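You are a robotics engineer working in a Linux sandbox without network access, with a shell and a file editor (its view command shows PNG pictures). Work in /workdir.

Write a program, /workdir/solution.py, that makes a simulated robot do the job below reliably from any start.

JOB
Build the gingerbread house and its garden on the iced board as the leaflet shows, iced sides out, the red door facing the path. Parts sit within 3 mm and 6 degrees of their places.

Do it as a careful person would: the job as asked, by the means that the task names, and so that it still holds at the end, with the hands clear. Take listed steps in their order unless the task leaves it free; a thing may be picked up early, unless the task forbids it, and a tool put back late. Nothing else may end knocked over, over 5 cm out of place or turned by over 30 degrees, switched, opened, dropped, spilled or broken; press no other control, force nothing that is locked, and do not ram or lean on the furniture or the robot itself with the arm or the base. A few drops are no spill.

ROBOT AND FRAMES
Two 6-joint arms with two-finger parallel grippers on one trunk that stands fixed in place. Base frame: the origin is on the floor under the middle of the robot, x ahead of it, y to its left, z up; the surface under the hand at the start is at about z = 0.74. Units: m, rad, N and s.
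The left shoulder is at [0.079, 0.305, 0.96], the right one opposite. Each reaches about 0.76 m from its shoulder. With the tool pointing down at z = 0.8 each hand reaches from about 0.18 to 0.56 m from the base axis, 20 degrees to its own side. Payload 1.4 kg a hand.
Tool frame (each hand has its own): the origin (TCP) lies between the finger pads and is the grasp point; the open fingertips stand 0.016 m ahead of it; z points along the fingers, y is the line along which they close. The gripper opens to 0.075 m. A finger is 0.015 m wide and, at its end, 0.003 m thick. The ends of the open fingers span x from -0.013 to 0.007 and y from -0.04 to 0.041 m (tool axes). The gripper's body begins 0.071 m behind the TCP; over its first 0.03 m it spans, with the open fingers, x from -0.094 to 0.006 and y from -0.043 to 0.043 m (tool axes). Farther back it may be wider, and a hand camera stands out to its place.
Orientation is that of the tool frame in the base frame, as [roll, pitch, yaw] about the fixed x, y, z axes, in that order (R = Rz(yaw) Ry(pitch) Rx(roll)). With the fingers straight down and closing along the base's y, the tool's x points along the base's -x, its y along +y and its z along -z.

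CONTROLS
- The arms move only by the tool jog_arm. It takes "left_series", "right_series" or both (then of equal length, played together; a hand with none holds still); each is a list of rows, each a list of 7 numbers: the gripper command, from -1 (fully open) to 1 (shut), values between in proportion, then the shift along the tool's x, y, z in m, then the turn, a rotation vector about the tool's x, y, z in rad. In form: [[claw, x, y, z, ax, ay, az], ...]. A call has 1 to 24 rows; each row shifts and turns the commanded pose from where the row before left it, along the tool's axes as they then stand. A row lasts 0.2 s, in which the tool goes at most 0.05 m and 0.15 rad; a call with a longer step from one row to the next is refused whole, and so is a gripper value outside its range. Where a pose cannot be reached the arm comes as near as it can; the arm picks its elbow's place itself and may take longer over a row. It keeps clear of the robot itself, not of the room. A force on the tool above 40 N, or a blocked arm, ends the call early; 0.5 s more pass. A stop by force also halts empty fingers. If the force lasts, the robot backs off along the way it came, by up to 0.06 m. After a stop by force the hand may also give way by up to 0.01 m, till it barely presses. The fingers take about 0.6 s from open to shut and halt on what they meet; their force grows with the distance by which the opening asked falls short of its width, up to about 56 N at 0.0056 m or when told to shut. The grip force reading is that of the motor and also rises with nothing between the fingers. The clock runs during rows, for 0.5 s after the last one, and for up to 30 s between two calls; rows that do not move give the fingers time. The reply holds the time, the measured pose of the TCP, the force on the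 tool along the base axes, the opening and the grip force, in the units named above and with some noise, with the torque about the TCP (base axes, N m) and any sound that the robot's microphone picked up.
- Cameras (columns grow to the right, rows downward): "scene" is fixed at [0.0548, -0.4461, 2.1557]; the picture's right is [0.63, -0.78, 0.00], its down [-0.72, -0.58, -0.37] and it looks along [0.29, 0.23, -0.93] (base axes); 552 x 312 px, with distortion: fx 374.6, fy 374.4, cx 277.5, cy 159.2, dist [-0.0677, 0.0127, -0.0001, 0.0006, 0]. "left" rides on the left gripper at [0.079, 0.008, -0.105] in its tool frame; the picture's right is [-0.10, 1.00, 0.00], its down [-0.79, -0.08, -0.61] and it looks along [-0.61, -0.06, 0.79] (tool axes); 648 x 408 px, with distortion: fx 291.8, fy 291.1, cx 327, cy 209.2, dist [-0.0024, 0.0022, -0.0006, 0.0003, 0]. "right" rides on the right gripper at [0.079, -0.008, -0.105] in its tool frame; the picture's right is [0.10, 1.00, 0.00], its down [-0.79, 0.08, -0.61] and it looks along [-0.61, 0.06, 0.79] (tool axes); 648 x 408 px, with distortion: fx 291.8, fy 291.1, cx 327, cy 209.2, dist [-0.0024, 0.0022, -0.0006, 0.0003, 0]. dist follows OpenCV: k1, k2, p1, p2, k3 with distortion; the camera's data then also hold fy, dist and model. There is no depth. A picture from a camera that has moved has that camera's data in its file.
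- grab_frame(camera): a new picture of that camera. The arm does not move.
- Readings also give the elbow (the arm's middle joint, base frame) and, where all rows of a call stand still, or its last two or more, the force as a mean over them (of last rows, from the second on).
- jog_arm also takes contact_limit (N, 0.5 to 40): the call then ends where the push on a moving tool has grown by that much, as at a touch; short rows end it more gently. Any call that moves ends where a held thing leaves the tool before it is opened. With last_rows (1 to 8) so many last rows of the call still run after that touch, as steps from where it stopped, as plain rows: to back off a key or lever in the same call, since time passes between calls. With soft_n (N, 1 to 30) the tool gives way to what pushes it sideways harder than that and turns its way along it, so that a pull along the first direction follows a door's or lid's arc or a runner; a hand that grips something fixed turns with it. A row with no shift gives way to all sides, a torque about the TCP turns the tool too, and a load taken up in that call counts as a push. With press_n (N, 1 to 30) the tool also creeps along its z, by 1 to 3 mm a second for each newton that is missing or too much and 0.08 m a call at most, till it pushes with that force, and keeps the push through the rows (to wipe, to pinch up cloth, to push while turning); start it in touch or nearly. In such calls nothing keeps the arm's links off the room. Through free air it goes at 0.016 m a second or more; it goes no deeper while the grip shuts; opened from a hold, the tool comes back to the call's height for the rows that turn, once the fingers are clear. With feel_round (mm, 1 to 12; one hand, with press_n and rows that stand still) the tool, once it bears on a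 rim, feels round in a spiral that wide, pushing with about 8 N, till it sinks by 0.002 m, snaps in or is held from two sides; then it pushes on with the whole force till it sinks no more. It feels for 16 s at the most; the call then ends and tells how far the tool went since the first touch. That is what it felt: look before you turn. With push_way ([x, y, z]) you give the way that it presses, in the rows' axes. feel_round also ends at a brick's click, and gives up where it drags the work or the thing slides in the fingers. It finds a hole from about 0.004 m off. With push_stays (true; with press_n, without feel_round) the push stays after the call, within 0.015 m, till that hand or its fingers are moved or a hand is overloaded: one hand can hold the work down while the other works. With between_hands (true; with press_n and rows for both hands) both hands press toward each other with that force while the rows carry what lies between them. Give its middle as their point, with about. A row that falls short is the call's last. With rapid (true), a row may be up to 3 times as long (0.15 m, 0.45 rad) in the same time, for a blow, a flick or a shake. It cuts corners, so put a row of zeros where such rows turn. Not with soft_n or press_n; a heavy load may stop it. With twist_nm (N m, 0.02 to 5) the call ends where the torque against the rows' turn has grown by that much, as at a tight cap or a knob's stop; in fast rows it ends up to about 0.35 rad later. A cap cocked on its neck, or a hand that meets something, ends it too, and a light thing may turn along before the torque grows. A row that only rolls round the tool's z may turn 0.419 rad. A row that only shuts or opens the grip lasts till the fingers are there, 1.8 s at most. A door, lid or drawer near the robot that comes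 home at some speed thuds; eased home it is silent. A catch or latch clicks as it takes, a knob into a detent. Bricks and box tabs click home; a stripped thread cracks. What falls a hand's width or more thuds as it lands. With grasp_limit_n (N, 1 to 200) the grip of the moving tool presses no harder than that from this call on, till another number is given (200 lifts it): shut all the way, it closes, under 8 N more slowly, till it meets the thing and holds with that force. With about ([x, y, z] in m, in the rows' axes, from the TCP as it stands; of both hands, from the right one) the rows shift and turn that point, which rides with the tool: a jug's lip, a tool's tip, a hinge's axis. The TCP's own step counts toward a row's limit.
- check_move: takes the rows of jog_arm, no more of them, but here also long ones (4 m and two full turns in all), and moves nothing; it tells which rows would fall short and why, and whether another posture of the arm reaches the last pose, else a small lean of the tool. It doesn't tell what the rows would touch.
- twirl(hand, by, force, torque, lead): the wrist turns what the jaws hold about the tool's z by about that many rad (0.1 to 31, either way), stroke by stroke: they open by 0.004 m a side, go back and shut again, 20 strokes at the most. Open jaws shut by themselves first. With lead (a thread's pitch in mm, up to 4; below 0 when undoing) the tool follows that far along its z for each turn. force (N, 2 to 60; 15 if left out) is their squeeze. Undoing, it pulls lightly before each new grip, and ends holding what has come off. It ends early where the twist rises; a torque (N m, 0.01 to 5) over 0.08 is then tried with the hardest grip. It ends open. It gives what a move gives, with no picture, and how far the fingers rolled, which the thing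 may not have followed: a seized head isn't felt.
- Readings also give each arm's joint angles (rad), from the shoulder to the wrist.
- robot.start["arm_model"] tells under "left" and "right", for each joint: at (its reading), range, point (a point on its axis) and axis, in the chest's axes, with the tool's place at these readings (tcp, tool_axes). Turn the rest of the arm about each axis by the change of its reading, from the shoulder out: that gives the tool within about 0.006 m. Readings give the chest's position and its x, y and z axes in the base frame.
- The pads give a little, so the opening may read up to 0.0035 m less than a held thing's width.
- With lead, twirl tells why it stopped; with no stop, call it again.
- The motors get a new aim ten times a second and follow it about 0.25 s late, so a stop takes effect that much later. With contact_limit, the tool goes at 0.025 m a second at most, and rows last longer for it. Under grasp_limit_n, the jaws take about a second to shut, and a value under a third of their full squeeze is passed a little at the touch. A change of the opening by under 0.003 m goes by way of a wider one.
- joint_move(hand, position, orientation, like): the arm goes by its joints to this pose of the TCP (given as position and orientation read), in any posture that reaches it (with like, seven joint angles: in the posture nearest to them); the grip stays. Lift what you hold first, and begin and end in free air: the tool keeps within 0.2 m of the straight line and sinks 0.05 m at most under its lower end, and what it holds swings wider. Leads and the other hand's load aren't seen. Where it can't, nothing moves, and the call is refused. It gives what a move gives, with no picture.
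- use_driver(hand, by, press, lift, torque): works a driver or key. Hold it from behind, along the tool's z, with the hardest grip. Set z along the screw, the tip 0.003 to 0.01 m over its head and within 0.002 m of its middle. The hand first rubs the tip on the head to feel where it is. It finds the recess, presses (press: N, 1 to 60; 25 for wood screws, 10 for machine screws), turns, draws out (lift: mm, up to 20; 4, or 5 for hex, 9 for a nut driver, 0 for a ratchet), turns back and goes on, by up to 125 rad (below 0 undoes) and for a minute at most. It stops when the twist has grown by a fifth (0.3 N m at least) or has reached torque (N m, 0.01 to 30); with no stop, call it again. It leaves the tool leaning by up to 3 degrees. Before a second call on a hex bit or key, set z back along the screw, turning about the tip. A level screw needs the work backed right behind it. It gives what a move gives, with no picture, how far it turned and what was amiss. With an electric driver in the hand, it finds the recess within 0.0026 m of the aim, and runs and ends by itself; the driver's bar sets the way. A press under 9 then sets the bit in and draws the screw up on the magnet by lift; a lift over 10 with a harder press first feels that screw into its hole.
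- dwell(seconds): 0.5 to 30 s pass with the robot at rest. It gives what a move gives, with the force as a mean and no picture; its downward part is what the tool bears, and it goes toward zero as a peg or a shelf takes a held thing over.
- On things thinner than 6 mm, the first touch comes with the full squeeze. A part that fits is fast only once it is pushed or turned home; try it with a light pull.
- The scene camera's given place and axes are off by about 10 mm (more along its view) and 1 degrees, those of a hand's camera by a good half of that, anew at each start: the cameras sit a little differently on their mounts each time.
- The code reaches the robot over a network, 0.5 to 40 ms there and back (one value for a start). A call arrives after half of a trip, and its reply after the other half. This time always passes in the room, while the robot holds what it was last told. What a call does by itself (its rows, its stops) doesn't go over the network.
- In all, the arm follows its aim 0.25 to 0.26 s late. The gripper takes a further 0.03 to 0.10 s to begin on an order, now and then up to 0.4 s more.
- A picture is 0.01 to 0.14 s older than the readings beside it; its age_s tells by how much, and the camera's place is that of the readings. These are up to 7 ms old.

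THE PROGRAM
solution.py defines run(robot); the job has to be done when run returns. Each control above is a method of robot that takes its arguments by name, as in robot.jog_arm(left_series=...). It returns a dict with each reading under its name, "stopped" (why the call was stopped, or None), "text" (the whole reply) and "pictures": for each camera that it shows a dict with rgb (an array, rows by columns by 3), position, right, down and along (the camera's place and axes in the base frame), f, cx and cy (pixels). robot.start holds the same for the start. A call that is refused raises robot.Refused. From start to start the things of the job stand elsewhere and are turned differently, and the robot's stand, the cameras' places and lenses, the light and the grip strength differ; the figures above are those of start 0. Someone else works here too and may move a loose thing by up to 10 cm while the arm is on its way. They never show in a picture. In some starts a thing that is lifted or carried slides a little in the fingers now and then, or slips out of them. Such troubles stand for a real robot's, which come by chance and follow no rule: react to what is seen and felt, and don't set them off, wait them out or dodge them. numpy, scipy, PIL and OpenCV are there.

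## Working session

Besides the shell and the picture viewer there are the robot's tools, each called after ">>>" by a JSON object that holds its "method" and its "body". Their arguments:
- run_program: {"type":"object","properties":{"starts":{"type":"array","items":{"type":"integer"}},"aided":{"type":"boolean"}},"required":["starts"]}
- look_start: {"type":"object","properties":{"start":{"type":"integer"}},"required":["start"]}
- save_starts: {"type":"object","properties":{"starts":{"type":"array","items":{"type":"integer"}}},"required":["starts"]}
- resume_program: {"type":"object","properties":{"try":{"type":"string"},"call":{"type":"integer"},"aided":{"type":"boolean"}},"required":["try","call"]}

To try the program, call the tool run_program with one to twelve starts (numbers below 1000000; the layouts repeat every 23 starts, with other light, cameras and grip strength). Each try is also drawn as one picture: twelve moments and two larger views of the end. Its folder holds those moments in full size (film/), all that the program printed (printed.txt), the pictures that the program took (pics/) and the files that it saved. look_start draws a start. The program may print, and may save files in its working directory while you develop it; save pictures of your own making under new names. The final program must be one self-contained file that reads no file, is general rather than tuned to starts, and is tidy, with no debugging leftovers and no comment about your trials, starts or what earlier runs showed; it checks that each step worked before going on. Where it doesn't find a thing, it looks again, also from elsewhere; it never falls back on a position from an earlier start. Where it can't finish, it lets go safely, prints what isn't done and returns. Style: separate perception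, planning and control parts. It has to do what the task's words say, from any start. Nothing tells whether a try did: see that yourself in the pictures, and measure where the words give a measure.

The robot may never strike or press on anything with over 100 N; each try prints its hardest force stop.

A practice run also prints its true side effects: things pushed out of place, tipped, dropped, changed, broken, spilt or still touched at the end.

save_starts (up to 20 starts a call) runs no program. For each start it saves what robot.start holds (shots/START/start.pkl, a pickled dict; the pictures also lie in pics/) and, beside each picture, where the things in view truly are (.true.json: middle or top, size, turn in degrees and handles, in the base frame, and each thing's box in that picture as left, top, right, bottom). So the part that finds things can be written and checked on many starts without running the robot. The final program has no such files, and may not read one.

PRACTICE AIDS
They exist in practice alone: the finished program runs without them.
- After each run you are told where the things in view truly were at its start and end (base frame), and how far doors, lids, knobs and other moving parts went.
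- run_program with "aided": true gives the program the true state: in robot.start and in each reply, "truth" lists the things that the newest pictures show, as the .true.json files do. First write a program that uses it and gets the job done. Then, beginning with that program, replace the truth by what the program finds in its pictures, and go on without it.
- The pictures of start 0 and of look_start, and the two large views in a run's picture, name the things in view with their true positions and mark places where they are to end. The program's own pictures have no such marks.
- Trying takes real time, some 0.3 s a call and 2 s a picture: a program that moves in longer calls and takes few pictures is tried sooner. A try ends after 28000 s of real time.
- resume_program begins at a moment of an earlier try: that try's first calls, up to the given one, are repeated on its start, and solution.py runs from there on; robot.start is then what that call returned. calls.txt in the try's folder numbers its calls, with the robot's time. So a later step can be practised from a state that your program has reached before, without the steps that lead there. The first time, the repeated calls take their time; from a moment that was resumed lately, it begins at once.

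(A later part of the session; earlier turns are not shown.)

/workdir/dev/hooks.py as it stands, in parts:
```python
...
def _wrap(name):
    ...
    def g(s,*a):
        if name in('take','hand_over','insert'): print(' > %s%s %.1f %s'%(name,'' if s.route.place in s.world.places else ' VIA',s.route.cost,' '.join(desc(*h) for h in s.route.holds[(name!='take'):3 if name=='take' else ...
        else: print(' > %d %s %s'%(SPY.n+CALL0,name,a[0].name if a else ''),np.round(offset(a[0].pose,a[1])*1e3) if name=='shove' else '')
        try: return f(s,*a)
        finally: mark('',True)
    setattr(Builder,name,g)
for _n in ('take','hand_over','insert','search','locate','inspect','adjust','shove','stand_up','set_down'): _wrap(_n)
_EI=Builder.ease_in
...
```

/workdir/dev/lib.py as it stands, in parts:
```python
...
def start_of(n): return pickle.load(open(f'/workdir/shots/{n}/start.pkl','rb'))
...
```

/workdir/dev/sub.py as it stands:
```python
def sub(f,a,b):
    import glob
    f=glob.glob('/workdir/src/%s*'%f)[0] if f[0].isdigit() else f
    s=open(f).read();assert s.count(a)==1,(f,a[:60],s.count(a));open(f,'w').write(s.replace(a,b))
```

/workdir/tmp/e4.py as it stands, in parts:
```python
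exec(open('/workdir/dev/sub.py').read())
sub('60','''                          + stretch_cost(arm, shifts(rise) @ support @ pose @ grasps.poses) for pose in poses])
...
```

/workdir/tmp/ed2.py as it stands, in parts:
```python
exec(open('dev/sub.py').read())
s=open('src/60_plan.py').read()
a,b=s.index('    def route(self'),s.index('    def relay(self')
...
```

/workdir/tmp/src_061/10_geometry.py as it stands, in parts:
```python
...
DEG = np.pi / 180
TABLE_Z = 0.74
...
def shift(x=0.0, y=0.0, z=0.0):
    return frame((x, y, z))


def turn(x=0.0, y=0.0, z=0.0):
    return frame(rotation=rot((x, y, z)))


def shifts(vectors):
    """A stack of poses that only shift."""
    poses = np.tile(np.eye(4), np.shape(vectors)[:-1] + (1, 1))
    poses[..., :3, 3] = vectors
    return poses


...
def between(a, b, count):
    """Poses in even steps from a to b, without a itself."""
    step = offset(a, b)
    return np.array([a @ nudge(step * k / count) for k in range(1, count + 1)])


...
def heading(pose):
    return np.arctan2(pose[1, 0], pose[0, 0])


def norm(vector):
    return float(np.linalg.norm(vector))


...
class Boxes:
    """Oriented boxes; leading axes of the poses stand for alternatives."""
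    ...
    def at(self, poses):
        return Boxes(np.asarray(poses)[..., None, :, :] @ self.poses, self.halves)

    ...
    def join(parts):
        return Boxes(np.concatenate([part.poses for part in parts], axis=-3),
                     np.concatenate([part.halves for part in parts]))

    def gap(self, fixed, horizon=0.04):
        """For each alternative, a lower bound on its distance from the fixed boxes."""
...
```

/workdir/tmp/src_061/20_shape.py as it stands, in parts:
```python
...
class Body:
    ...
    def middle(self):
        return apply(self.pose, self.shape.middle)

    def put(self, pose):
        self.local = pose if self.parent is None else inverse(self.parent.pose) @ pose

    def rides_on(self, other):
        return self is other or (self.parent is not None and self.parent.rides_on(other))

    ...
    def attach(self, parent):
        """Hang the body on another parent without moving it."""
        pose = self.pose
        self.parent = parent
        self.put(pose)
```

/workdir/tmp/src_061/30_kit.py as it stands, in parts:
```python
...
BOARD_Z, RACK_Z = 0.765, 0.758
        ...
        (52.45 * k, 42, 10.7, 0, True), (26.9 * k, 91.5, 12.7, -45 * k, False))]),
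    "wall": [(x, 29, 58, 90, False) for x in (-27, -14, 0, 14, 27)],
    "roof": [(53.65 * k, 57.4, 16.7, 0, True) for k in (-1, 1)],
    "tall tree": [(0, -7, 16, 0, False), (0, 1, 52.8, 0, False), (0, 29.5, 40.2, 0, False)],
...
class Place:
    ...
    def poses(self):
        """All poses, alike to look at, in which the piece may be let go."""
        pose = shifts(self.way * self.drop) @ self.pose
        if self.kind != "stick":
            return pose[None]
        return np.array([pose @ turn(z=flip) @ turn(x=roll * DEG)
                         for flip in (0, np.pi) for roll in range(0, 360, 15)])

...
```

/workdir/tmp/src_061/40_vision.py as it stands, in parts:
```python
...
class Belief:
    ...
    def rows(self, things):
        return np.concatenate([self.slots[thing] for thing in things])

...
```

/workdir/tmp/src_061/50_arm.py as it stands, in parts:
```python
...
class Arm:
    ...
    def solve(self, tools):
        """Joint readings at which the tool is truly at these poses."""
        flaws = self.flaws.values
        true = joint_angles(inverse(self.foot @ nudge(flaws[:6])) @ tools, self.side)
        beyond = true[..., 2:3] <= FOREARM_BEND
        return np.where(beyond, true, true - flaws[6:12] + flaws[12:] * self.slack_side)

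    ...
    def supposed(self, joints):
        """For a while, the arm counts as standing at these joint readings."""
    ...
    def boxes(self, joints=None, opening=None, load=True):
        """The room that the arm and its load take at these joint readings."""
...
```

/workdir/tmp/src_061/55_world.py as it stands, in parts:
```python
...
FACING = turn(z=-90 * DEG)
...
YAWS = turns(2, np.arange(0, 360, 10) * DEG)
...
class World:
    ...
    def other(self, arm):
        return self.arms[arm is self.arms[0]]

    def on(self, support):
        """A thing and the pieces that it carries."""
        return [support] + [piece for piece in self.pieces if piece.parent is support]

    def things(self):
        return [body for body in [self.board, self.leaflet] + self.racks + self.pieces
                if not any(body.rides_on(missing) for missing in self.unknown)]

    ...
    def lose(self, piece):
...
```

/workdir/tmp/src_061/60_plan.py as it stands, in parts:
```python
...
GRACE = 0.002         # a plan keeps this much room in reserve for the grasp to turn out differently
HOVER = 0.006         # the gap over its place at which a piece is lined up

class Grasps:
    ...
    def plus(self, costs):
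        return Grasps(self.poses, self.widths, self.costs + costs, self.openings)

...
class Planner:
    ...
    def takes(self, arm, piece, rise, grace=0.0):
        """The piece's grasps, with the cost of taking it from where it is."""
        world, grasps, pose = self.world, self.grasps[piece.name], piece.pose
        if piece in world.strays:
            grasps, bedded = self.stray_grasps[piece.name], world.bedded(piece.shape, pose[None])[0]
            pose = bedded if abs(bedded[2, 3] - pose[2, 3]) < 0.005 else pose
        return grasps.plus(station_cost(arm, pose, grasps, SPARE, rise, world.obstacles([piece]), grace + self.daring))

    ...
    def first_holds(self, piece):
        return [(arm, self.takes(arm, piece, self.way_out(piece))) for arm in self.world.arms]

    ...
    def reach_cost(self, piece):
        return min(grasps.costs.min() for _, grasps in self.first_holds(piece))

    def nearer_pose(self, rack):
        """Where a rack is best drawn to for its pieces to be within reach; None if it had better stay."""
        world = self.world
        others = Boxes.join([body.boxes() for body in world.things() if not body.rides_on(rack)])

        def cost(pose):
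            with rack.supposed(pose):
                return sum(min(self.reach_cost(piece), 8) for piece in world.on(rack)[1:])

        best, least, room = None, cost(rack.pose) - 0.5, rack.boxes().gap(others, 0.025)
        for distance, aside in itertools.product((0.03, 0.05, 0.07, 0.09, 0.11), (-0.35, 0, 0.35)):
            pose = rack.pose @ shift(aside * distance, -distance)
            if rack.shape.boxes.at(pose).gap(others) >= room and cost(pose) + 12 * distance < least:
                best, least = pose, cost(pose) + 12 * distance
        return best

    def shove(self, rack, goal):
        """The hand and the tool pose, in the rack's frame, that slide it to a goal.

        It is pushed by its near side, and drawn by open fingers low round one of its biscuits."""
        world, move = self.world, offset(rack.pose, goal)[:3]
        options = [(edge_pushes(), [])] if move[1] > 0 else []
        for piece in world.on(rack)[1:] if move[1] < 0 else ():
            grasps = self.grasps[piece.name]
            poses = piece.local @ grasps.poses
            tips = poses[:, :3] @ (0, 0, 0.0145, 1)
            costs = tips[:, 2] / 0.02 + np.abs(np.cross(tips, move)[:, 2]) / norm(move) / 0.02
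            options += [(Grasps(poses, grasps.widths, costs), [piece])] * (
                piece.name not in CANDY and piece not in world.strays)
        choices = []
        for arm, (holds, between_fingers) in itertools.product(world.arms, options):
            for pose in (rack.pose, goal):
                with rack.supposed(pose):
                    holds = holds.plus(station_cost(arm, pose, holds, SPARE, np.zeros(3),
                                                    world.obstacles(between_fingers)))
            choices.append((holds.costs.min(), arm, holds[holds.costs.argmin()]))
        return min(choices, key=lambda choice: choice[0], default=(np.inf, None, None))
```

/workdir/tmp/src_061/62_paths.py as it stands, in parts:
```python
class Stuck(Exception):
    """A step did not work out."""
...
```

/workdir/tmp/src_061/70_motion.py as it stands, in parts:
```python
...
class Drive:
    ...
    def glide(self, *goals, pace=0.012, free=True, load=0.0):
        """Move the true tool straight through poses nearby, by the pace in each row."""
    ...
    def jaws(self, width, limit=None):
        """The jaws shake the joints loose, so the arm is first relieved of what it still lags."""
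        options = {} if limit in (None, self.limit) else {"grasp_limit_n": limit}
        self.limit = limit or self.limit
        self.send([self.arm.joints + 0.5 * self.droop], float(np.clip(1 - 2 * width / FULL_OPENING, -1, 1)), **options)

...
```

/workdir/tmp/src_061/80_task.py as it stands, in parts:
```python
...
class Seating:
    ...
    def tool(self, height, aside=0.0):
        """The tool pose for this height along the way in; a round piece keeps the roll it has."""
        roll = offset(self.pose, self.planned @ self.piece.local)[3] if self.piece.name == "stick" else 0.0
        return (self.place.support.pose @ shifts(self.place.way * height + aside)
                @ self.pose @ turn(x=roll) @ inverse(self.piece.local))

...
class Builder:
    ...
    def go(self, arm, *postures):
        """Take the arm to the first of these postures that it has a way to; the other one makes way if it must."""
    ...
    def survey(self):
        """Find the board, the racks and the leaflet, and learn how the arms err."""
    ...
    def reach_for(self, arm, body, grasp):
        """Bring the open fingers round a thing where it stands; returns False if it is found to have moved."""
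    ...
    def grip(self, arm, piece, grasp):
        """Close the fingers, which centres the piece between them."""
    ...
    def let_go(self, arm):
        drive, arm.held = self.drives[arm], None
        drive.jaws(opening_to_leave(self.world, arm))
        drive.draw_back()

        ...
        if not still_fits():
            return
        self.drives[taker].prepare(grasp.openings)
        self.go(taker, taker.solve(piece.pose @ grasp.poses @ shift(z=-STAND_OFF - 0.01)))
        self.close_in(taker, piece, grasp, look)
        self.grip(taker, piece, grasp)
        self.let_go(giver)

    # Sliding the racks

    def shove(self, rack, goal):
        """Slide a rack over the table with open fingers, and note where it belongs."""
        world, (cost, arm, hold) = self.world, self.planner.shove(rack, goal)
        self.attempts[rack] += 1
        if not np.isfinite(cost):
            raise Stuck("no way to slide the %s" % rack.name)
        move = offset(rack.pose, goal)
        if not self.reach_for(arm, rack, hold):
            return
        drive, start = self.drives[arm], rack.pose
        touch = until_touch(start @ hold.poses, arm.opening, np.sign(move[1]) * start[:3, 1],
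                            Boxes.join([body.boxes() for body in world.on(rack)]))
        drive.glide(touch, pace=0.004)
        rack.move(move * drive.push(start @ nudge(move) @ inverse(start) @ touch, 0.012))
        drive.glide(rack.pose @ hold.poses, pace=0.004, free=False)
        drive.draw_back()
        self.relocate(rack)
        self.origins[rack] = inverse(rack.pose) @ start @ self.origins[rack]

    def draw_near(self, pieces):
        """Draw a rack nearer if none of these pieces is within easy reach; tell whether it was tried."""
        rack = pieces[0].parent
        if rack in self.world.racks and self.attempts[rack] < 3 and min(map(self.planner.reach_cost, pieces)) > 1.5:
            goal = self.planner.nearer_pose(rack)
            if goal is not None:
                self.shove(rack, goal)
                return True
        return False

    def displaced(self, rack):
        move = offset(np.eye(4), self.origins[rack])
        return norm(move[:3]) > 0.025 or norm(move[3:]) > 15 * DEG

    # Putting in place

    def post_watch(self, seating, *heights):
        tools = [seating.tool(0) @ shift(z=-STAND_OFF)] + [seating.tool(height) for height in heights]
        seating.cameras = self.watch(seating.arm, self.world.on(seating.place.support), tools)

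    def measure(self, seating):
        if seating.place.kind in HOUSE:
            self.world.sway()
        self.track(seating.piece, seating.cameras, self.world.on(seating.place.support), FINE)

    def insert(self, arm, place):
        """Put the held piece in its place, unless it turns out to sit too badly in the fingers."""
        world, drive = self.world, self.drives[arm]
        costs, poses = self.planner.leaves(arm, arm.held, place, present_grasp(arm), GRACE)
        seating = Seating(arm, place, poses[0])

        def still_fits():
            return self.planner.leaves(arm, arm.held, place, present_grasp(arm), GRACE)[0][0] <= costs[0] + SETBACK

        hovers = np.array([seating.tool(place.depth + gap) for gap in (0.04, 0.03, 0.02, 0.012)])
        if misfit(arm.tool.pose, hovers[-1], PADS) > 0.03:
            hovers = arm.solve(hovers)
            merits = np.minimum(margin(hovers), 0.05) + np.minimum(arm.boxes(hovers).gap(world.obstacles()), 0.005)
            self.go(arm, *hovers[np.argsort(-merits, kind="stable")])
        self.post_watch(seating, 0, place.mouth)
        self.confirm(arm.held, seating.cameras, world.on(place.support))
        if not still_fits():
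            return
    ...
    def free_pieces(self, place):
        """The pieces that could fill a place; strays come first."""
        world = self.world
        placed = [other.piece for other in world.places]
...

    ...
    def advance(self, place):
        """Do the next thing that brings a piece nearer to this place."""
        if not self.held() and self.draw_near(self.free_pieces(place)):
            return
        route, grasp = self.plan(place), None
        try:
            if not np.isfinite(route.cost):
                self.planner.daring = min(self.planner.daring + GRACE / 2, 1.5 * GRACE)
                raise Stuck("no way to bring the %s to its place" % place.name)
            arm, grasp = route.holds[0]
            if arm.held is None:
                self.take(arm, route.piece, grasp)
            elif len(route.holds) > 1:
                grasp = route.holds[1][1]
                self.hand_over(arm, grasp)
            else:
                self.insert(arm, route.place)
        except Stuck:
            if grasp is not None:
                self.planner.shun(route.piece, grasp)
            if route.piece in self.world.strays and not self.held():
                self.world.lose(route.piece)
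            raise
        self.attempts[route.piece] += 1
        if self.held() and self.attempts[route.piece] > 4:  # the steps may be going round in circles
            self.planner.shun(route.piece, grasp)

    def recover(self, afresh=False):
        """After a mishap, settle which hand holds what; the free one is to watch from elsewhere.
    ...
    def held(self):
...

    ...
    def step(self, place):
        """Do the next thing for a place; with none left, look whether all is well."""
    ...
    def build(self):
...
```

View /workdir/tmp/a.png

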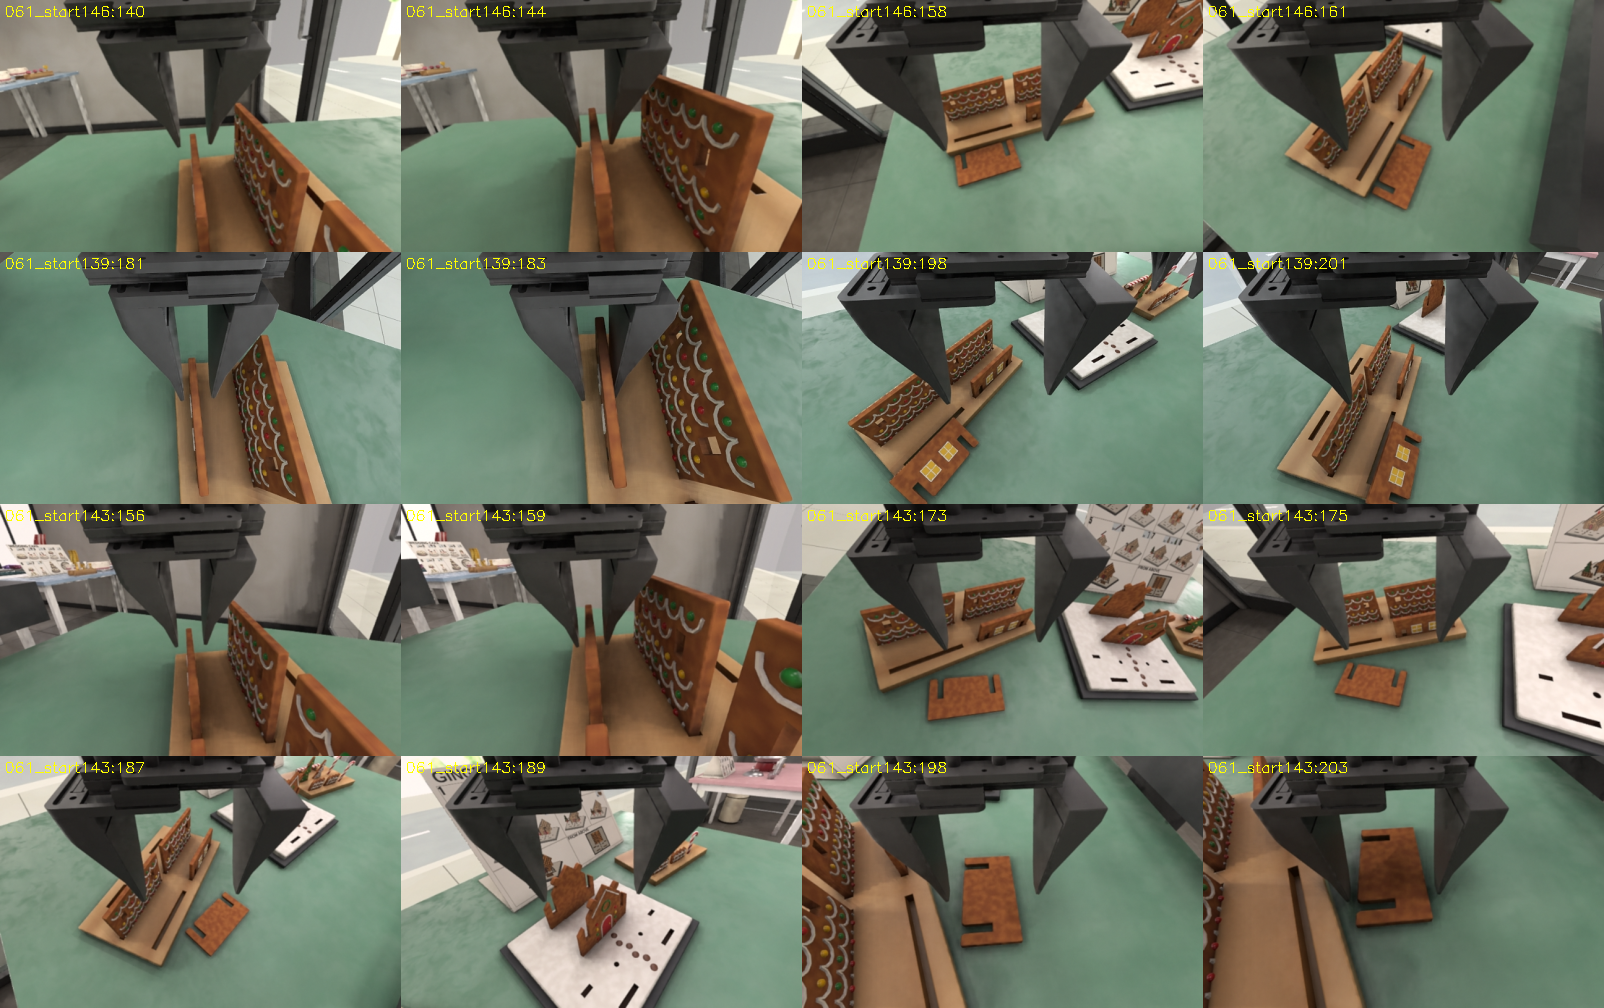

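```bash
cd /workdir; cat > tmp/p1.py <<'E'
import pickle,zlib,glob,numpy as np,re
for f in sorted(glob.glob('runs/0[3-6]*/log.pkl')):
    try: L=pickle.loads(zlib.decompress(open(f,'rb').read()))
    except Exception: continue
    log=L['log'];lim={'left':200,'right':200};prev=None
    for i,(n,kw,k) in enumerate(log):
        if n!='jog_arm': continue
        h='left' if 'left_series' in kw else 'right';rows=kw[h+'_series']
        if 'grasp_limit_n' in kw: lim[h]=kw['grasp_limit_n']
        ask=(1-rows[-1][0])/2*75
        if prev is not None:
            w0=prev[h+'_grip_width']*1e3;w=k[h+'_grip_width']*1e3;cr='crash' in k['text']
            if (lim[h]<100 and 'grasp_limit_n' in kw) or (w0>25 and w0-ask>3 and w-ask>0.3 and k[h+'_finger_force']>2.5 and w>14) or (cr and w0>25 and w0-ask>3):
                print(f[5:17].strip('/l'),i+1+L['call0'],h[0],'lim',lim[h],'ask%.1f'%ask,'%.1f->%.1f'%(w0,w),'%.1fN'%k[h+'_finger_force'],'z%.3f'%k[h+'_position'][2],'CRASH' if cr else '')
        prev=k
E
python3 tmp/p1.py > tmp/p1.txt; wc -l tmp/p1.txt; awk '{split($7,a,"->"); k=substr($1,1,3)" lim"$5" w"(a[1]>62?"wide":a[1]>40?"mid":"narrow"); n[k]++; if($NF=="CRASH")c[k]++} END{for(k in n) print k,n[k],c[k]+0}' tmp/p1.txt | sort; grep CRASH tmp/p1.txt; grep -E " (6[5-9]|7[0-5])\.[0-9]->" tmp/p1.txt | grep -v CRASH | tail -25; grep -n "^THICK" src/*.py
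```

```text
686 tmp/p1.txt
039 lim200 wwide 1 0
041 lim200 wwide 6 2
042 lim10 wwide 12 0
042 lim11 wwide 12 0
042 lim12 wwide 12 0
042 lim14 wwide 12 0
042 lim16 wwide 12 0
042 lim2 wmid 1 0
042 lim2 wwide 9 1
042 lim20 wwide 12 0
042 lim3 wwide 18 0
042 lim4 wmid 2 0
042 lim4 wwide 16 2
042 lim5 wmid 1 0
042 lim5 wwide 25 1
042 lim6 wwide 24 0
042 lim7 wwide 24 0
042 lim7.9 wwide 24 0
042 lim9 wwide 12 0
044 lim8.5 wwide 254 5
045 lim200 wwide 1 1
046 lim200 wwide 86 12
047 lim200 wwide 10 1
056 lim8.0 wmid 4 1
056 lim8.0 wnarrow 12 2
056 lim8.0 wwide 11 0
057 lim8.0 wmid 18 0
057 lim8.0 wnarrow 2 0
057 lim8.0 wwide 4 1
059 lim8.0 wmid 35 0
059 lim8.0 wnarrow 7 1
059 lim8.0 wwide 7 1
041_start34 79 l lim 200 ask66.4 74.8->66.8 0.0N z0.848 CRASH
041_start39 63 r lim 200 ask66.4 74.7->66.8 0.0N z0.972 CRASH
042_start23 24 l lim 2 ask0.0 74.6->47.7 0.1N z0.846 CRASH
042_start34 35 l lim 4 ask0.0 74.7->56.2 0.1N z0.847 CRASH
042_start34 62 l lim 4 ask62.0 74.5->62.0 0.1N z0.848 CRASH
042_start50 39 l lim 5 ask0.0 74.8->55.7 0.1N z0.853 CRASH
044_start23 29 l lim 8.5 ask75.0 66.3->75.0 0.1N z0.845 CRASH
044_start23 145 l lim 8.5 ask75.0 66.2->74.8 0.1N z0.848 CRASH
044_start34 29 l lim 8.5 ask75.0 66.3->74.8 0.1N z0.847 CRASH
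044_start34 141 l lim 8.5 ask75.0 66.1->75.1 0.1N z0.849 CRASH
044_start50 51 l lim 8.5 ask65.4 74.9->62.6 0.1N z0.850 CRASH
045_start39 112 l lim 200 ask66.7 74.8->66.6 0.0N z0.844 CRASH
046_start23 31 l lim 200 ask66.5 72.6->66.8 0.0N z0.847 CRASH
046_start23 70 l lim 200 ask66.5 72.8->66.6 0.0N z0.846 CRASH
046_start23 89 r lim 200 ask59.4 73.0->60.1 0.1N z0.789 CRASH
046_start34 25 l lim 200 ask66.5 72.9->56.8 0.0N z0.845 CRASH
046_start34 42 l lim 200 ask66.5 72.8->66.3 0.1N z0.848 CRASH
046_start34 212 r lim 200 ask58.4 72.6->58.5 0.1N z0.791 CRASH
046_start39 24 l lim 200 ask66.5 72.7->66.6 0.1N z0.846 CRASH
046_start39 45 l lim 200 ask66.5 73.0->66.5 0.1N z0.846 CRASH
046_start39 158 r lim 200 ask58.4 72.8->58.7 0.0N z0.766 CRASH
046_start50 77 l lim 200 ask66.1 72.6->56.1 0.1N z0.852 CRASH
046_start50 97 l lim 200 ask66.5 72.7->65.9 4.4N z0.854 CRASH
046_start50 205 r lim 200 ask59.4 72.7->59.4 0.1N z0.779 CRASH
047_start25 240 r lim 200 ask66.3 74.8->66.2 0.1N z1.008 CRASH
056_start10 339 r lim 8.0 ask0.0 17.9->5.0 11.5N z0.782 CRASH
056_start11 138 r lim 8.0 ask0.0 49.6->25.5 0.0N z0.775 CRASH
056_start2 231 l lim 8.0 ask0.0 18.1->0.3 43.7N z0.783 CRASH
057_start11 131 l lim 8.0 ask0.0 74.8->54.7 0.1N z0.775 CRASH
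059_start14 349 l lim 8.0 ask0.0 24.2->1.0 0.1N z0.794 CRASH
059_start16 240 l lim 8.0 ask0.0 63.7->39.4 0.1N z0.771 CRASH
046_start50 176 r lim 200 ask58.4 72.8->59.9 11.4N z0.783 
046_start50 181 r lim 200 ask59.4 73.0->59.8 5.3N z0.783 
046_start50 183 r lim 200 ask58.4 73.1->59.6 15.6N z0.783 
047_start25 204 r lim 200 ask66.3 74.5->66.7 3.6N z1.010 
047_start25 208 r lim 200 ask66.3 74.9->67.1 4.1N z1.010 
047_start25 214 r lim 200 ask66.3 74.7->66.7 3.1N z1.009 
047_start25 216 r lim 200 ask66.3 75.0->66.9 4.0N z1.009 
047_start25 220 r lim 200 ask66.3 75.0->66.7 4.4N z1.009 
047_start25 226 r lim 200 ask66.3 74.5->66.7 3.2N z1.007 
047_start25 228 r lim 200 ask66.3 75.1->66.7 3.5N z1.007 
047_start25 236 r lim 200 ask66.3 74.8->66.8 3.0N z1.009 
047_start25 238 r lim 200 ask66.3 74.8->66.9 3.6N z1.009 
056_start10 358 r lim 8.0 ask0.0 72.0->0.2 39.9N z0.776 
056_start10 372 r lim 8.0 ask0.0 72.2->0.8 0.0N z0.776 
056_start10 388 r lim 8.0 ask0.0 72.0->0.0 39.7N z0.771 
056_start10 402 r lim 8.0 ask0.0 72.1->0.3 0.0N z0.776 
056_start9 206 l lim 8.0 ask0.0 72.1->6.6 20.7N z0.800 
057_start2 70 r lim 8.0 ask0.0 74.3->59.3 6.7N z0.760 
057_start7 335 r lim 8.0 ask0.0 73.5->59.8 5.7N z0.760 
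059_start12 162 r lim 8.0 ask0.0 72.5->57.3 10.9N z0.788 
059_start12 246 l lim 8.0 ask0.0 74.0->59.8 8.0N z0.787 
059_start15 142 r lim 8.0 ask0.0 74.4->59.5 7.2N z0.785 
059_start19 205 r lim 8.0 ask0.0 74.2->59.2 6.9N z0.780 
059_start19 297 l lim 8.0 ask0.0 71.6->57.5 5.9N z0.784 
059_start21 130 r lim 8.0 ask0.0 74.3->59.5 7.2N z0.784 
src/30_kit.py:9:THICK = 6.7
```

```bash
cd /workdir; cat dev/x7.py dev/x8.py | head -90; grep -n "def grips" -B2 -A14 src/50_arm.py; grep -n "def has_dropped" -A8 src/50_arm.py
```

```text
def main(B):
    global SPARE
    W=B.world;B.survey();rng=np.random.default_rng(1);PL=B.planner;giver,arm=W.arms;D=B.drives[arm];s=arm.name
    PL.grasps={k:g[g.widths<0.012] for k,g in PL.grasps.items()}
    post=Grasps(*zip(*[g for x in (-52.45,52.45) for y in (-1,1) for g in both_ways(np.array([x,0,44.])+5*np.array([0,y*.866,-.5]),np.array([1.,0,0]),np.array([0,y*.866,-.5]),10.7,0)]))
    tab=Grasps(*zip(*[g for y in (-1,1) for g in both_ways(np.array([0,0,90.5])+10*np.array([0,y*.7071,-.7071]),np.array([1.,0,0]),np.array([0,y*.7071,-.7071]),67,0)]))
    def cmd(ask):
        t=SPY.t;r=SPY.jog_arm(**{s+'_series':[[1-ask/37.5,0,0,0,0,0,0]]})
        for a in W.arms: a.take_reading(r)
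        D.grip=1-ask/37.5
        return r[s+'_grip_width']*1e3,r[s+'_finger_force'],'crash' in r['text'],SPY.t-t
    for p,G,ask,wide in ((W.pieces[1],post,10.4,17),(W.pieces[0],tab,66.33,75)):
        try:
            R=B.route=PL.relay(p,giver,[PL.takes(giver,p,PL.way_out(p)).best(60),G])
            if not np.isfinite(R.cost): print('Trying none');continue
            B.take(giver,p,R.holds[0][1]);g=R.holds[1][1];g.openings=np.array(wide*1e-3)
            def pinch(w):
                out=[]
                for k in range(40):
                    x=cmd(ask);y=cmd(wide);X=x[2] or y[2]
                    out.append('%.0f'%x[1]+("'" if x[3]>1.15 else '')+('X' if x[2] else 'Y' if y[2] else ''))
                    if X: break
                    if k%8==7: B.track(p,[arm,giver],arm.fingers+giver.fingers,FINE)
                    if k%4==3: D.settle(p.pose@g.poses@shifts(rng.uniform(-1,1,3)*(0.001,0.0007,0.001)),PADS,0.0005,1);D.jaws(wide*1e-3)
                print('Trying',ask,' '.join(out))
                return False
            D.pinch=pinch;PL.passing_cost=lambda *a:0
            B.hand_over(giver,g)
        except Stuck as e: print('Trying',e)
        del D.pinch
        B.tidy_up()
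VERBOSE=0

def main(B):
    W=B.world;arm=W.arms[1];d=B.drives[arm];rng=np.random.default_rng(1)
    d.learn=lambda c:None
    def stats(tag):
        L=[]
        for base in ((-0.25,-0.1,1.5,1.3,1.57,-0.25),(0.2,0.0,1.3,0.9,1.2,0.9),(-0.5,-0.2,1.6,0.6,2.0,-1.0)):
            base=np.array(base);l=[]
            for s in (1,-1):
                d.travel([base+0.08*s,base]);l.append(d.lag())
            L.append(np.mean(l,axis=0))
        print('!!',tag,*[np.round(x*1e3).astype(int) for x in L])
    def sync():
        p=d.command if 0 else arm.read_pose(arm.joints);q0=arm.joints;t0=SPY.t
        q=SPY.log[-1][2]['right_joint angles']
        try:
            r=SPY.joint_move(hand='right',position=p[:3,3].tolist(),orientation=Rotation.from_matrix(p[:3,:3]).as_euler('xyz').tolist(),like=q)
        except SPY.Refused as e:
            print('!! refused',e);return
        arm.take_reading(r);d.command=p
        print('!! sync dt %.1f'%(SPY.t-t0),np.round((arm.joints-q0)*1e3,1),r['stopped'],r['text'][:200].replace('\n','|'))
    stats('start')
    sync();stats('synced')
    d.command=d.command@nudge(np.array([0.008,0.005,0,0,0.02,0]));stats('spoilt')
    sync();stats('synced')
    d.travel([REST])
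    try: d.travel([REST+np.array([0,0,0,0.25,0,0])])
    except Stuck as e: print('!!',e)
    d.travel([REST]);stats('after limit')
    sync();stats('synced')
VERBOSE=0
169-            finger.local = local
170-
171:    def grips(self, width):
172-        return self.squeeze > HOLDING and self.opening > width - 0.005
173-
174-    def has_dropped(self):
175-        return self.held is not None and not self.grips(self.width)
176-
177-    def take_picture(self, picture):
178-        self.follow(read_camera(picture) @ inverse(self.mount))
179-
180-    def bodies(self):
181-        for link, pose in zip(self.links, self.frames(self.joints)):
182-            link.local = pose
183-        return [self.tool] + self.fingers + self.links
184-
185-    @contextlib.contextmanager
174:    def has_dropped(self):
175-        return self.held is not None and not self.grips(self.width)
176-
177-    def take_picture(self, picture):
178-        self.follow(read_camera(picture) @ inverse(self.mount))
179-
180-    def bodies(self):
181-        for link, pose in zip(self.links, self.frames(self.joints)):
182-            link.local = pose
```

```bash
cd /workdir; python3 - <<'E'
exec(open('dev/sub.py').read())
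sub('30','''    "wall": [(x, 29, 58, 90, False) for x in (-27, -14, 0, 14, 27)],
''','''    "wall": [(x, 29, 58, 90, False) for x in (-27, -14, 0, 14, 27)] + [
        (50.4 * k, z, 11, 0, True) for k in (-1, 1) for z in (6, 19)],
''')
s=open('src/60_plan.py').read()
a=s.index('    def nearer_pose(self, rack):');b=s.index('    def shove(self, rack, goal):')
s=s[:a]+'''    def better_pose(self, body, moves, pieces, worst=8):
        """Where a thing is best slid to for these pieces to be within easy reach; None if it had better stay."""
        others = Boxes.join([other.boxes() for other in self.world.things()
                             if not other.rides_on(body) and other not in pieces])

        def cost(pose):
            with body.supposed(pose):
                return sum(min(self.reach_cost(piece), worst) for piece in pieces)

        best, least, room = None, cost(body.pose) - 0.5, body.boxes().gap(others, 0.025) - 0.0005
        for move in moves:
            pose = shifts(move) @ body.pose
            if body.shape.boxes.at(shifts(np.outer((0.5, 1), move)) @ body.pose).gap(others).min() >= room:
                best, least = min((best, least), (pose, cost(pose) + 12 * norm(move)), key=lambda choice: choice[1])
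        return best

    def nearer_pose(self, rack):
        moves = [rack.pose[:3, :3] @ (aside * distance, -distance, 0)
                 for distance in (0.03, 0.05, 0.07, 0.09, 0.11) for aside in (-0.35, 0, 0.35)]
        return self.better_pose(rack, moves, self.world.on(rack)[1:])

    def parting_pose(self, body, piece):
        """Where a fallen piece, or the rack that it lies against, is best slid to for the fingers to get between."""
        ways = YAWS[::4, :3, 0] if body is piece else np.outer((-1, 1), body.pose[:3, 1])
        return self.better_pose(body, 0.03 * ways, [piece], 2 * HEMMED)

    def haul(self, piece, goal):
        """The hand and the grasp that drag a fallen piece to a goal."""
        choices = []
        for arm in self.world.arms:
            costs = self.takes(arm, piece, np.zeros(3)).costs
            with piece.supposed(goal):
                grasps = self.takes(arm, piece, np.zeros(3)).plus(costs)
            choices.append((grasps.costs.min(), arm, grasps[grasps.costs.argmin()]))
        return min(choices, key=lambda choice: choice[0])

'''+s[b:]
open('src/60_plan.py','w').write(s)
sub('60','''HOVER = 0.006 ''','''HEMMED = 6.5          # a fallen piece that costs more than this to take is first given room
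HOVER = 0.006 ''')
sub('60','''        It is pushed by its near side, and drawn by open fingers low round one of its biscuits."""''','''        It is pushed by its near side, or led by open fingers low round one of its biscuits."""''')
sub('60','''        for piece in world.on(rack)[1:] if move[1] < 0 else ():
''','''        for piece in world.on(rack)[1:]:
''')
E
cat > tmp/r1.py <<'E'
exec(open('/workdir/dev/lib.py').read())
st=start_of(sorted(int(x.split('/')[-1]) for x in _g.glob('/workdir/shots/*'))[0])
CASES={146:((0.505,0),(0.45,0.351,-85),(0.424,-0.332,-86),(0.336,0.419,-83,1)),
139:((0.505,-0.05),(0.568,0.315,-75),(0.53,-0.384,-86),(0.408,0.366,-66,-1)),
143:((0.505,0),(0.523,0.363,-62),(0.55,-0.322,-101),(0.41,0.32,-80,1)),
1:((0.505,0),(0.45,0.351,-85),(0.424,-0.332,-86),(0.33,0.1,-90,1)),
2:((0.505,0),(0.45,0.351,-85),(0.424,-0.332,-86),(0.345,0.03,-90,1))}
for n,(b,r,g,w) in CASES.items():
    W=World(st);P=Planner(W);W.unknown=[]
    W.board.local=shift(*b,BOARD_Z)@FACING
    for rack,q in zip(W.racks,(r,g)): rack.local=shift(q[0],q[1],RACK_Z)@turn(z=q[2]*DEG)
    W.leaflet.local=shift(0.72,b[1],TABLE_Z)@FACING@turn(x=-27*DEG)
    for p,pl in ((W.pieces[1],W.places[0]),(W.pieces[0],W.places[1])): p.parent=W.board;p.local=pl.pose;pl.piece=p
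    p=W.pieces[4];p.parent=None;p.local=shift(w[0],w[1],TABLE_Z+0.00335)@turn(z=w[2]*DEG)@turn(x=90*DEG)@turn(z=0 if w[3]<0 else np.pi)@turn(y=0 if w[3]<0 else np.pi)@shifts(-p.shape.middle)
    p.local=shift(w[0],w[1],TABLE_Z+0.00335)@turn(z=w[2]*DEG)@turn(x=90*DEG)@shifts(-p.shape.middle)
    W.strays.add(p);t=time.time()
    print(n,'gap rack %.4f board %.4f'%(p.boxes().gap(W.racks[0].boxes()),p.boxes().gap(W.board.boxes())),'legs dir',-p.pose[:3,2],'reach',[(round(g.costs.min(),1),round(g.widths[g.costs.argmin()]*1e3)) for a,g in P.first_holds(p)],'%.1fs'%(time.time()-t))
    for body in (W.racks[0],p):
        t=time.time();goal=P.parting_pose(body,p)
        if goal is None: print('  ',body.name,None);continue
        with body.supposed(goal): c=P.reach_cost(p)
        h=P.haul(p,goal) if body is p else P.shove(body,goal)
        print('  ',body.name,(goal-body.pose)[:3,3],'then %.1f'%c,'by %.1f'%h[0],h[1] and h[1].name,h[2].widths,h[2].poses[:3,3],'%.1fs'%(time.time()-t))
E
python3 tmp/r1.py; grep -n "def gap" -A32 src/10_geometry.py
```

```text
146 gap rack 0.0017 board 0.0400 legs dir [ 0.993  0.122 -0.   ] reach [(np.float64(8.0), 11), (np.float64(inf), 7)] 0.1s
   panel rack [0.03  0.003 0.   ] then 3.6 by 1.8 left 0.0067 [ 0.015 -0.054  0.031] 1.8s
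   wall [-0.028  0.01   0.   ] then 3.6 by 16.0 left 0.011 [-0.05   0.015  0.021] 1.0s
139 gap rack 0.0290 board 0.0400 legs dir [ 0.914  0.407 -0.   ] reach [(np.float64(3.6), 58), (np.float64(inf), 7)] 0.1s
   panel rack None
   wall None
143 gap rack 0.0001 board 0.0400 legs dir [ 0.985  0.174 -0.   ] reach [(np.float64(3.6), 58), (np.float64(inf), 7)] 0.2s
   panel rack None
   wall None
1 gap rack 0.0400 board 0.0240 legs dir [ 1.  0. -0.] reach [(np.float64(3.6), 58), (np.float64(3.7), 58)] 0.1s
   panel rack None
   wall None
2 gap rack 0.0400 board 0.0090 legs dir [ 1.  0. -0.] reach [(np.float64(7.9), 11), (np.float64(7.9), 11)] 0.1s
   panel rack None
   wall [-0.015  0.026  0.   ] then 3.6 by 15.9 right 0.011 [0.05  0.015 0.008] 0.6s
126:    def gap(self, fixed, horizon=0.04):
127-        """For each alternative, a lower bound on its distance from the fixed boxes."""
128-        poses = self.poses.reshape(-1, len(self.halves), 4, 4)
129-        into = inverse(fixed.poses)
130-        gaps = np.full(len(poses), horizon)
131-        for first in range(0, len(poses), 200):
132-            part = poses[first:first + 200]
133-            centres = (part[..., 3] @ into[:, :3].reshape(-1, 4).T).reshape(part.shape[:2] + (-1, 3))
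134-            outside = np.maximum(np.abs(centres) - fixed.halves, 0)
135-            reach = (np.linalg.norm(self.halves, axis=1) + horizon)[:, None]
136-            case, own, other = np.nonzero(np.einsum("...i,...i", outside, outside) < reach ** 2)
137-            np.minimum.at(gaps, first + case, separation(
138-                centres[case, own, other], into[other, :3, :3] @ part[case, own, :3, :3],
139-                self.halves[own], fixed.halves[other], horizon))
140-        return gaps.reshape(self.poses.shape[:-3])
141-
142-
143-def separation(centres, axes, halves, fixed_halves, horizon):
144-    """Widest gap along any separating axis, between boxes and boxes at the origin."""
145-    sizes = np.abs(axes)
146-    gaps = np.maximum(
147-        np.abs(centres) - fixed_halves - np.einsum("nij,nj->ni", sizes, halves),
148-        np.abs(np.einsum("nij,ni->nj", axes, centres)) - halves
149-        - np.einsum("nij,ni->nj", sizes, fixed_halves)).max(axis=1, initial=-1)
150-    near = gaps < horizon
151-    axes = axes[near]
152-    ways = np.cross(np.eye(3)[None, :, None], axes.transpose(0, 2, 1)[:, None]).reshape(-1, 9, 3)
153-    ways /= np.maximum(np.linalg.norm(ways, axis=2, keepdims=True), 1e-9)
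154-    skew = (np.abs(ways @ centres[near, :, None]) - np.abs(ways) @ fixed_halves[near, :, None]
155-            - np.abs(ways @ axes) @ halves[near, :, None])
156-    skew[np.abs(ways).sum(axis=2) < 0.5] = -1
157-    gaps[near] = np.maximum(gaps[near], skew[..., 0].max(axis=1, initial=-1))
158-    return gaps
```

```bash
cd /workdir; python3 - <<'E'
exec(open('dev/sub.py').read())
sub('80','''    # Sliding the racks
''','''    # Sliding things over the table
''')
sub('80','''        self.attempts[rack] += 1
        if not np.isfinite(cost):
''','''        if not np.isfinite(cost):
''')
sub('80','''            if goal is not None:
                self.shove(rack, goal)
                return True
        return False
''','''            if goal is not None:
                self.attempts[rack] += 1
                self.shove(rack, goal)
                return True
        return False

    def drag(self, piece, goal):
        """Slide a fallen piece by a hold that need not be good enough to lift it."""
        (cost, arm, grasp), move = self.planner.haul(piece, goal), (goal - piece.pose)[:3, 3]
        if not np.isfinite(cost):
            raise Stuck("no way to slide the %s" % piece.name)
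        if self.reach_for(arm, piece, grasp):
            self.grip(arm, piece, grasp)
            self.drives[arm].glide(shifts(move + (0, 0, 0.002)) @ arm.tool.pose, pace=0.004, free=False)
            piece.attach(None)
            self.let_go(arm)

    def make_room(self, piece):
        """Part a fallen piece from what it lies too close to; tell whether it was tried."""
        world = self.world
        if piece not in world.strays or self.planner.reach_cost(piece) < HEMMED:
            return False
        if piece.middle[2] < RACK_Z:
            piece.attach(None)
        racks = [rack for rack in world.racks if self.origins[rack][1, 3] > -0.01]  # not yet pushed away
        for body in racks + [piece]:
            goal = self.planner.parting_pose(body, piece) if self.attempts[piece, body] < 2 else None
            if goal is not None:
                self.attempts[piece, body] += 1
                try:
                    (self.drag if body is piece else self.shove)(body, goal)
                finally:
                    if not self.held():
                        world.lose(piece)
                return True
        return False
''')
sub('80','''        if not self.held() and self.draw_near(self.free_pieces(place)):
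            return
''','''        pieces = self.free_pieces(place)
        if not self.held() and (self.make_room(pieces[0]) or self.draw_near(pieces)):
            return
''')
sub('80','''if move[1]''','''if move[1]''') if False else None
E
sed -i "s/'shove','stand_up'/'shove','drag','stand_up'/; s/if name=='shove' else/if name in('shove','drag') else/" dev/hooks.py
cat > dev/x12.py <<'E'

LIMIT=1020
def main(B):
    W=B.world;seed=int(abs(SPY.start['left_position'][0])*1e4+abs(SPY.start['right_position'][1])*1e6);rng=np.random.default_rng(seed)
    SPY.limit=LIMIT
    B.survey();B.survey=lambda:None
    S=Builder.search
    def search(s,piece):
        S(s,piece);print('FOUND call %d %s at %s ny %.2f on %s %s reach %.1f gaps %s'%(SPY.n,piece.name,np.round(piece.middle,4),piece.pose[2,1],piece.parent and piece.parent.name,'stray' if piece in W.strays else 'seated',B.planner.reach_cost(piece),[round(float(piece.boxes().gap(b.boxes()))*1e3) for b in W.racks+[W.board]]))
    Builder.search=search
    if min(norm(W.racks[0].pose[:2,3]-p) for p in ((0.572,0.31),(0.523,0.363),(0.45,0.351)))<0.004:
        del W.places[3:];B.build();return
    def crashed(n0): return any('crash' in k.get('text','') for _,_,k in SPY.log[n0:])
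    def junk():
        for a in W.arms:
            if a.held:
                q=a.held;a.held=None;W.lose(q);B.drives[a].jaws(0.03)
        for q in W.pieces:
            if q in W.unknown: W.unknown.remove(q);q.put(shift(3,0,0));q.name='junk'
            if q in W.strays: W.strays.discard(q);q.name='junk'
    plan=[[('wall','rack'),('wall','board'),('door gable','rack')],[('wall','board'),('window gable','rack'),('wall','rack')],[('wall','rack'),('stick','rack'),('wall','board')]][seed%3]
    for kind,where in plan:
        place=next((p for p in W.places if p.kind==kind and p.piece is None),None)
        try:
            for _ in range(4):
                if not B.held(): B.advance(place)
            arm=next(a for a in W.arms if a.held);piece=arm.held;d=B.drives[arm];rack=W.homes[piece].support
            if where=='rack': d.glide(shifts(rack.pose[:3,1]*np.sign(W.homes[piece].pose[1,3])*rng.uniform(0.02,0.032))@arm.tool.pose)
            else:
                edge=(W.board.pose[:3,3]+(-0.125-rng.uniform(0.0,0.012),0.03,0))
                T=shifts((edge[0],edge[1],piece.middle[2]+0.006))@turn(z=-np.pi/2-heading(rack.pose))@shifts(-piece.middle)@arm.tool.pose
                B.go(arm,arm.solve(T),arm.solve(shift(z=0.02)@T))
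            m=piece.middle;z=[0.]*6;grip=d.grip;n0=SPY.n
            SPY.jog_arm(**{arm.name+'_series':[[max(grip-0.35,-1)]+z]*4})
            d.grip=max(grip-0.35,-1);arm.held=None;W.lose(piece);d.glide(shift(z=0.05)@arm.tool.pose)
            print('\nDROP call %d %s %s from %s'%(SPY.n,where,piece.name,np.round(m,3)))
        except (Stuck,StopIteration) as e: print('SETUP FAILED',e);junk();continue
        mishaps=0
        while True:
            try:
                if B.held() and min(a.width for a in W.arms if a.held)<0.011 and not B.held() in W.strays and sum(a.held is not None for a in W.arms)==1 and (kind=='stick' or next(a for a in W.arms if a.held).width<0.008): break
                B.step(place)
                if place.piece: break
            except Stuck as m:
                print('Trying again: %s.'%m);mishaps+=1
                with contextlib.suppress(Stuck): B.recover()
                if mishaps>6 or crashed(n0): break
        ok=place.piece is not None or bool(B.held()) and mishaps<=6 and not crashed(n0)
        print('RESULT %s %s %s calls %d mishaps %d'%(kind,where,'CRASH' if crashed(n0) else 'ok' if ok else 'FAILED',SPY.n-n0,mishaps))
        if ok and B.held():
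            for _ in range(3):
                with contextlib.suppress(Stuck):
                    if B.held(): q=B.held();B.advance(W.homes[q]);q.name='junk' if not B.held() else q.name
        if not ok or B.held(): junk()
VERBOSE=0
KEEP=('Error',)
E
grep -n "^BOARD_Z\|^RACK_Z" src/*.py; grep -n "def board_shape" -A6 src/30_kit.py; python3 dev/build.py x12; grep -n "def rides_on" -A4 src/*.py; grep -n "def attach" -A6 src/*.py
```

```text
src/30_kit.py:15:BOARD_Z, RACK_Z = 0.765, 0.758
141:def board_shape():
142-    shape = Shape()
143-    shape.box((-137, -122, -25), (137, 122, -13), "slate")
144-    shape.loft([lying(rectangle(i - 125, i - 110, 125 - i, 110 - i), z)
145-                for i, z in ((0, -13), (0, -1.55), (1.55, 0))], "snow")
146-    shape.block((-125, -110, -13), (125, 110, 0))
147-    for place in leaflet_steps():
3478 lines
src/20_shape.py:197:    def rides_on(self, other):
src/20_shape.py-198-        return self is other or (self.parent is not None and self.parent.rides_on(other))
src/20_shape.py-199-
src/20_shape.py-200-    def boxes(self):
src/20_shape.py-201-        return self.shape.boxes.at(self.pose)
src/20_shape.py:216:    def attach(self, parent):
src/20_shape.py-217-        """Hang the body on another parent without moving it."""
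src/20_shape.py-218-        pose = self.pose
src/20_shape.py-219-        self.parent = parent
src/20_shape.py-220-        self.put(pose)
src/20_shape.py-221-
```

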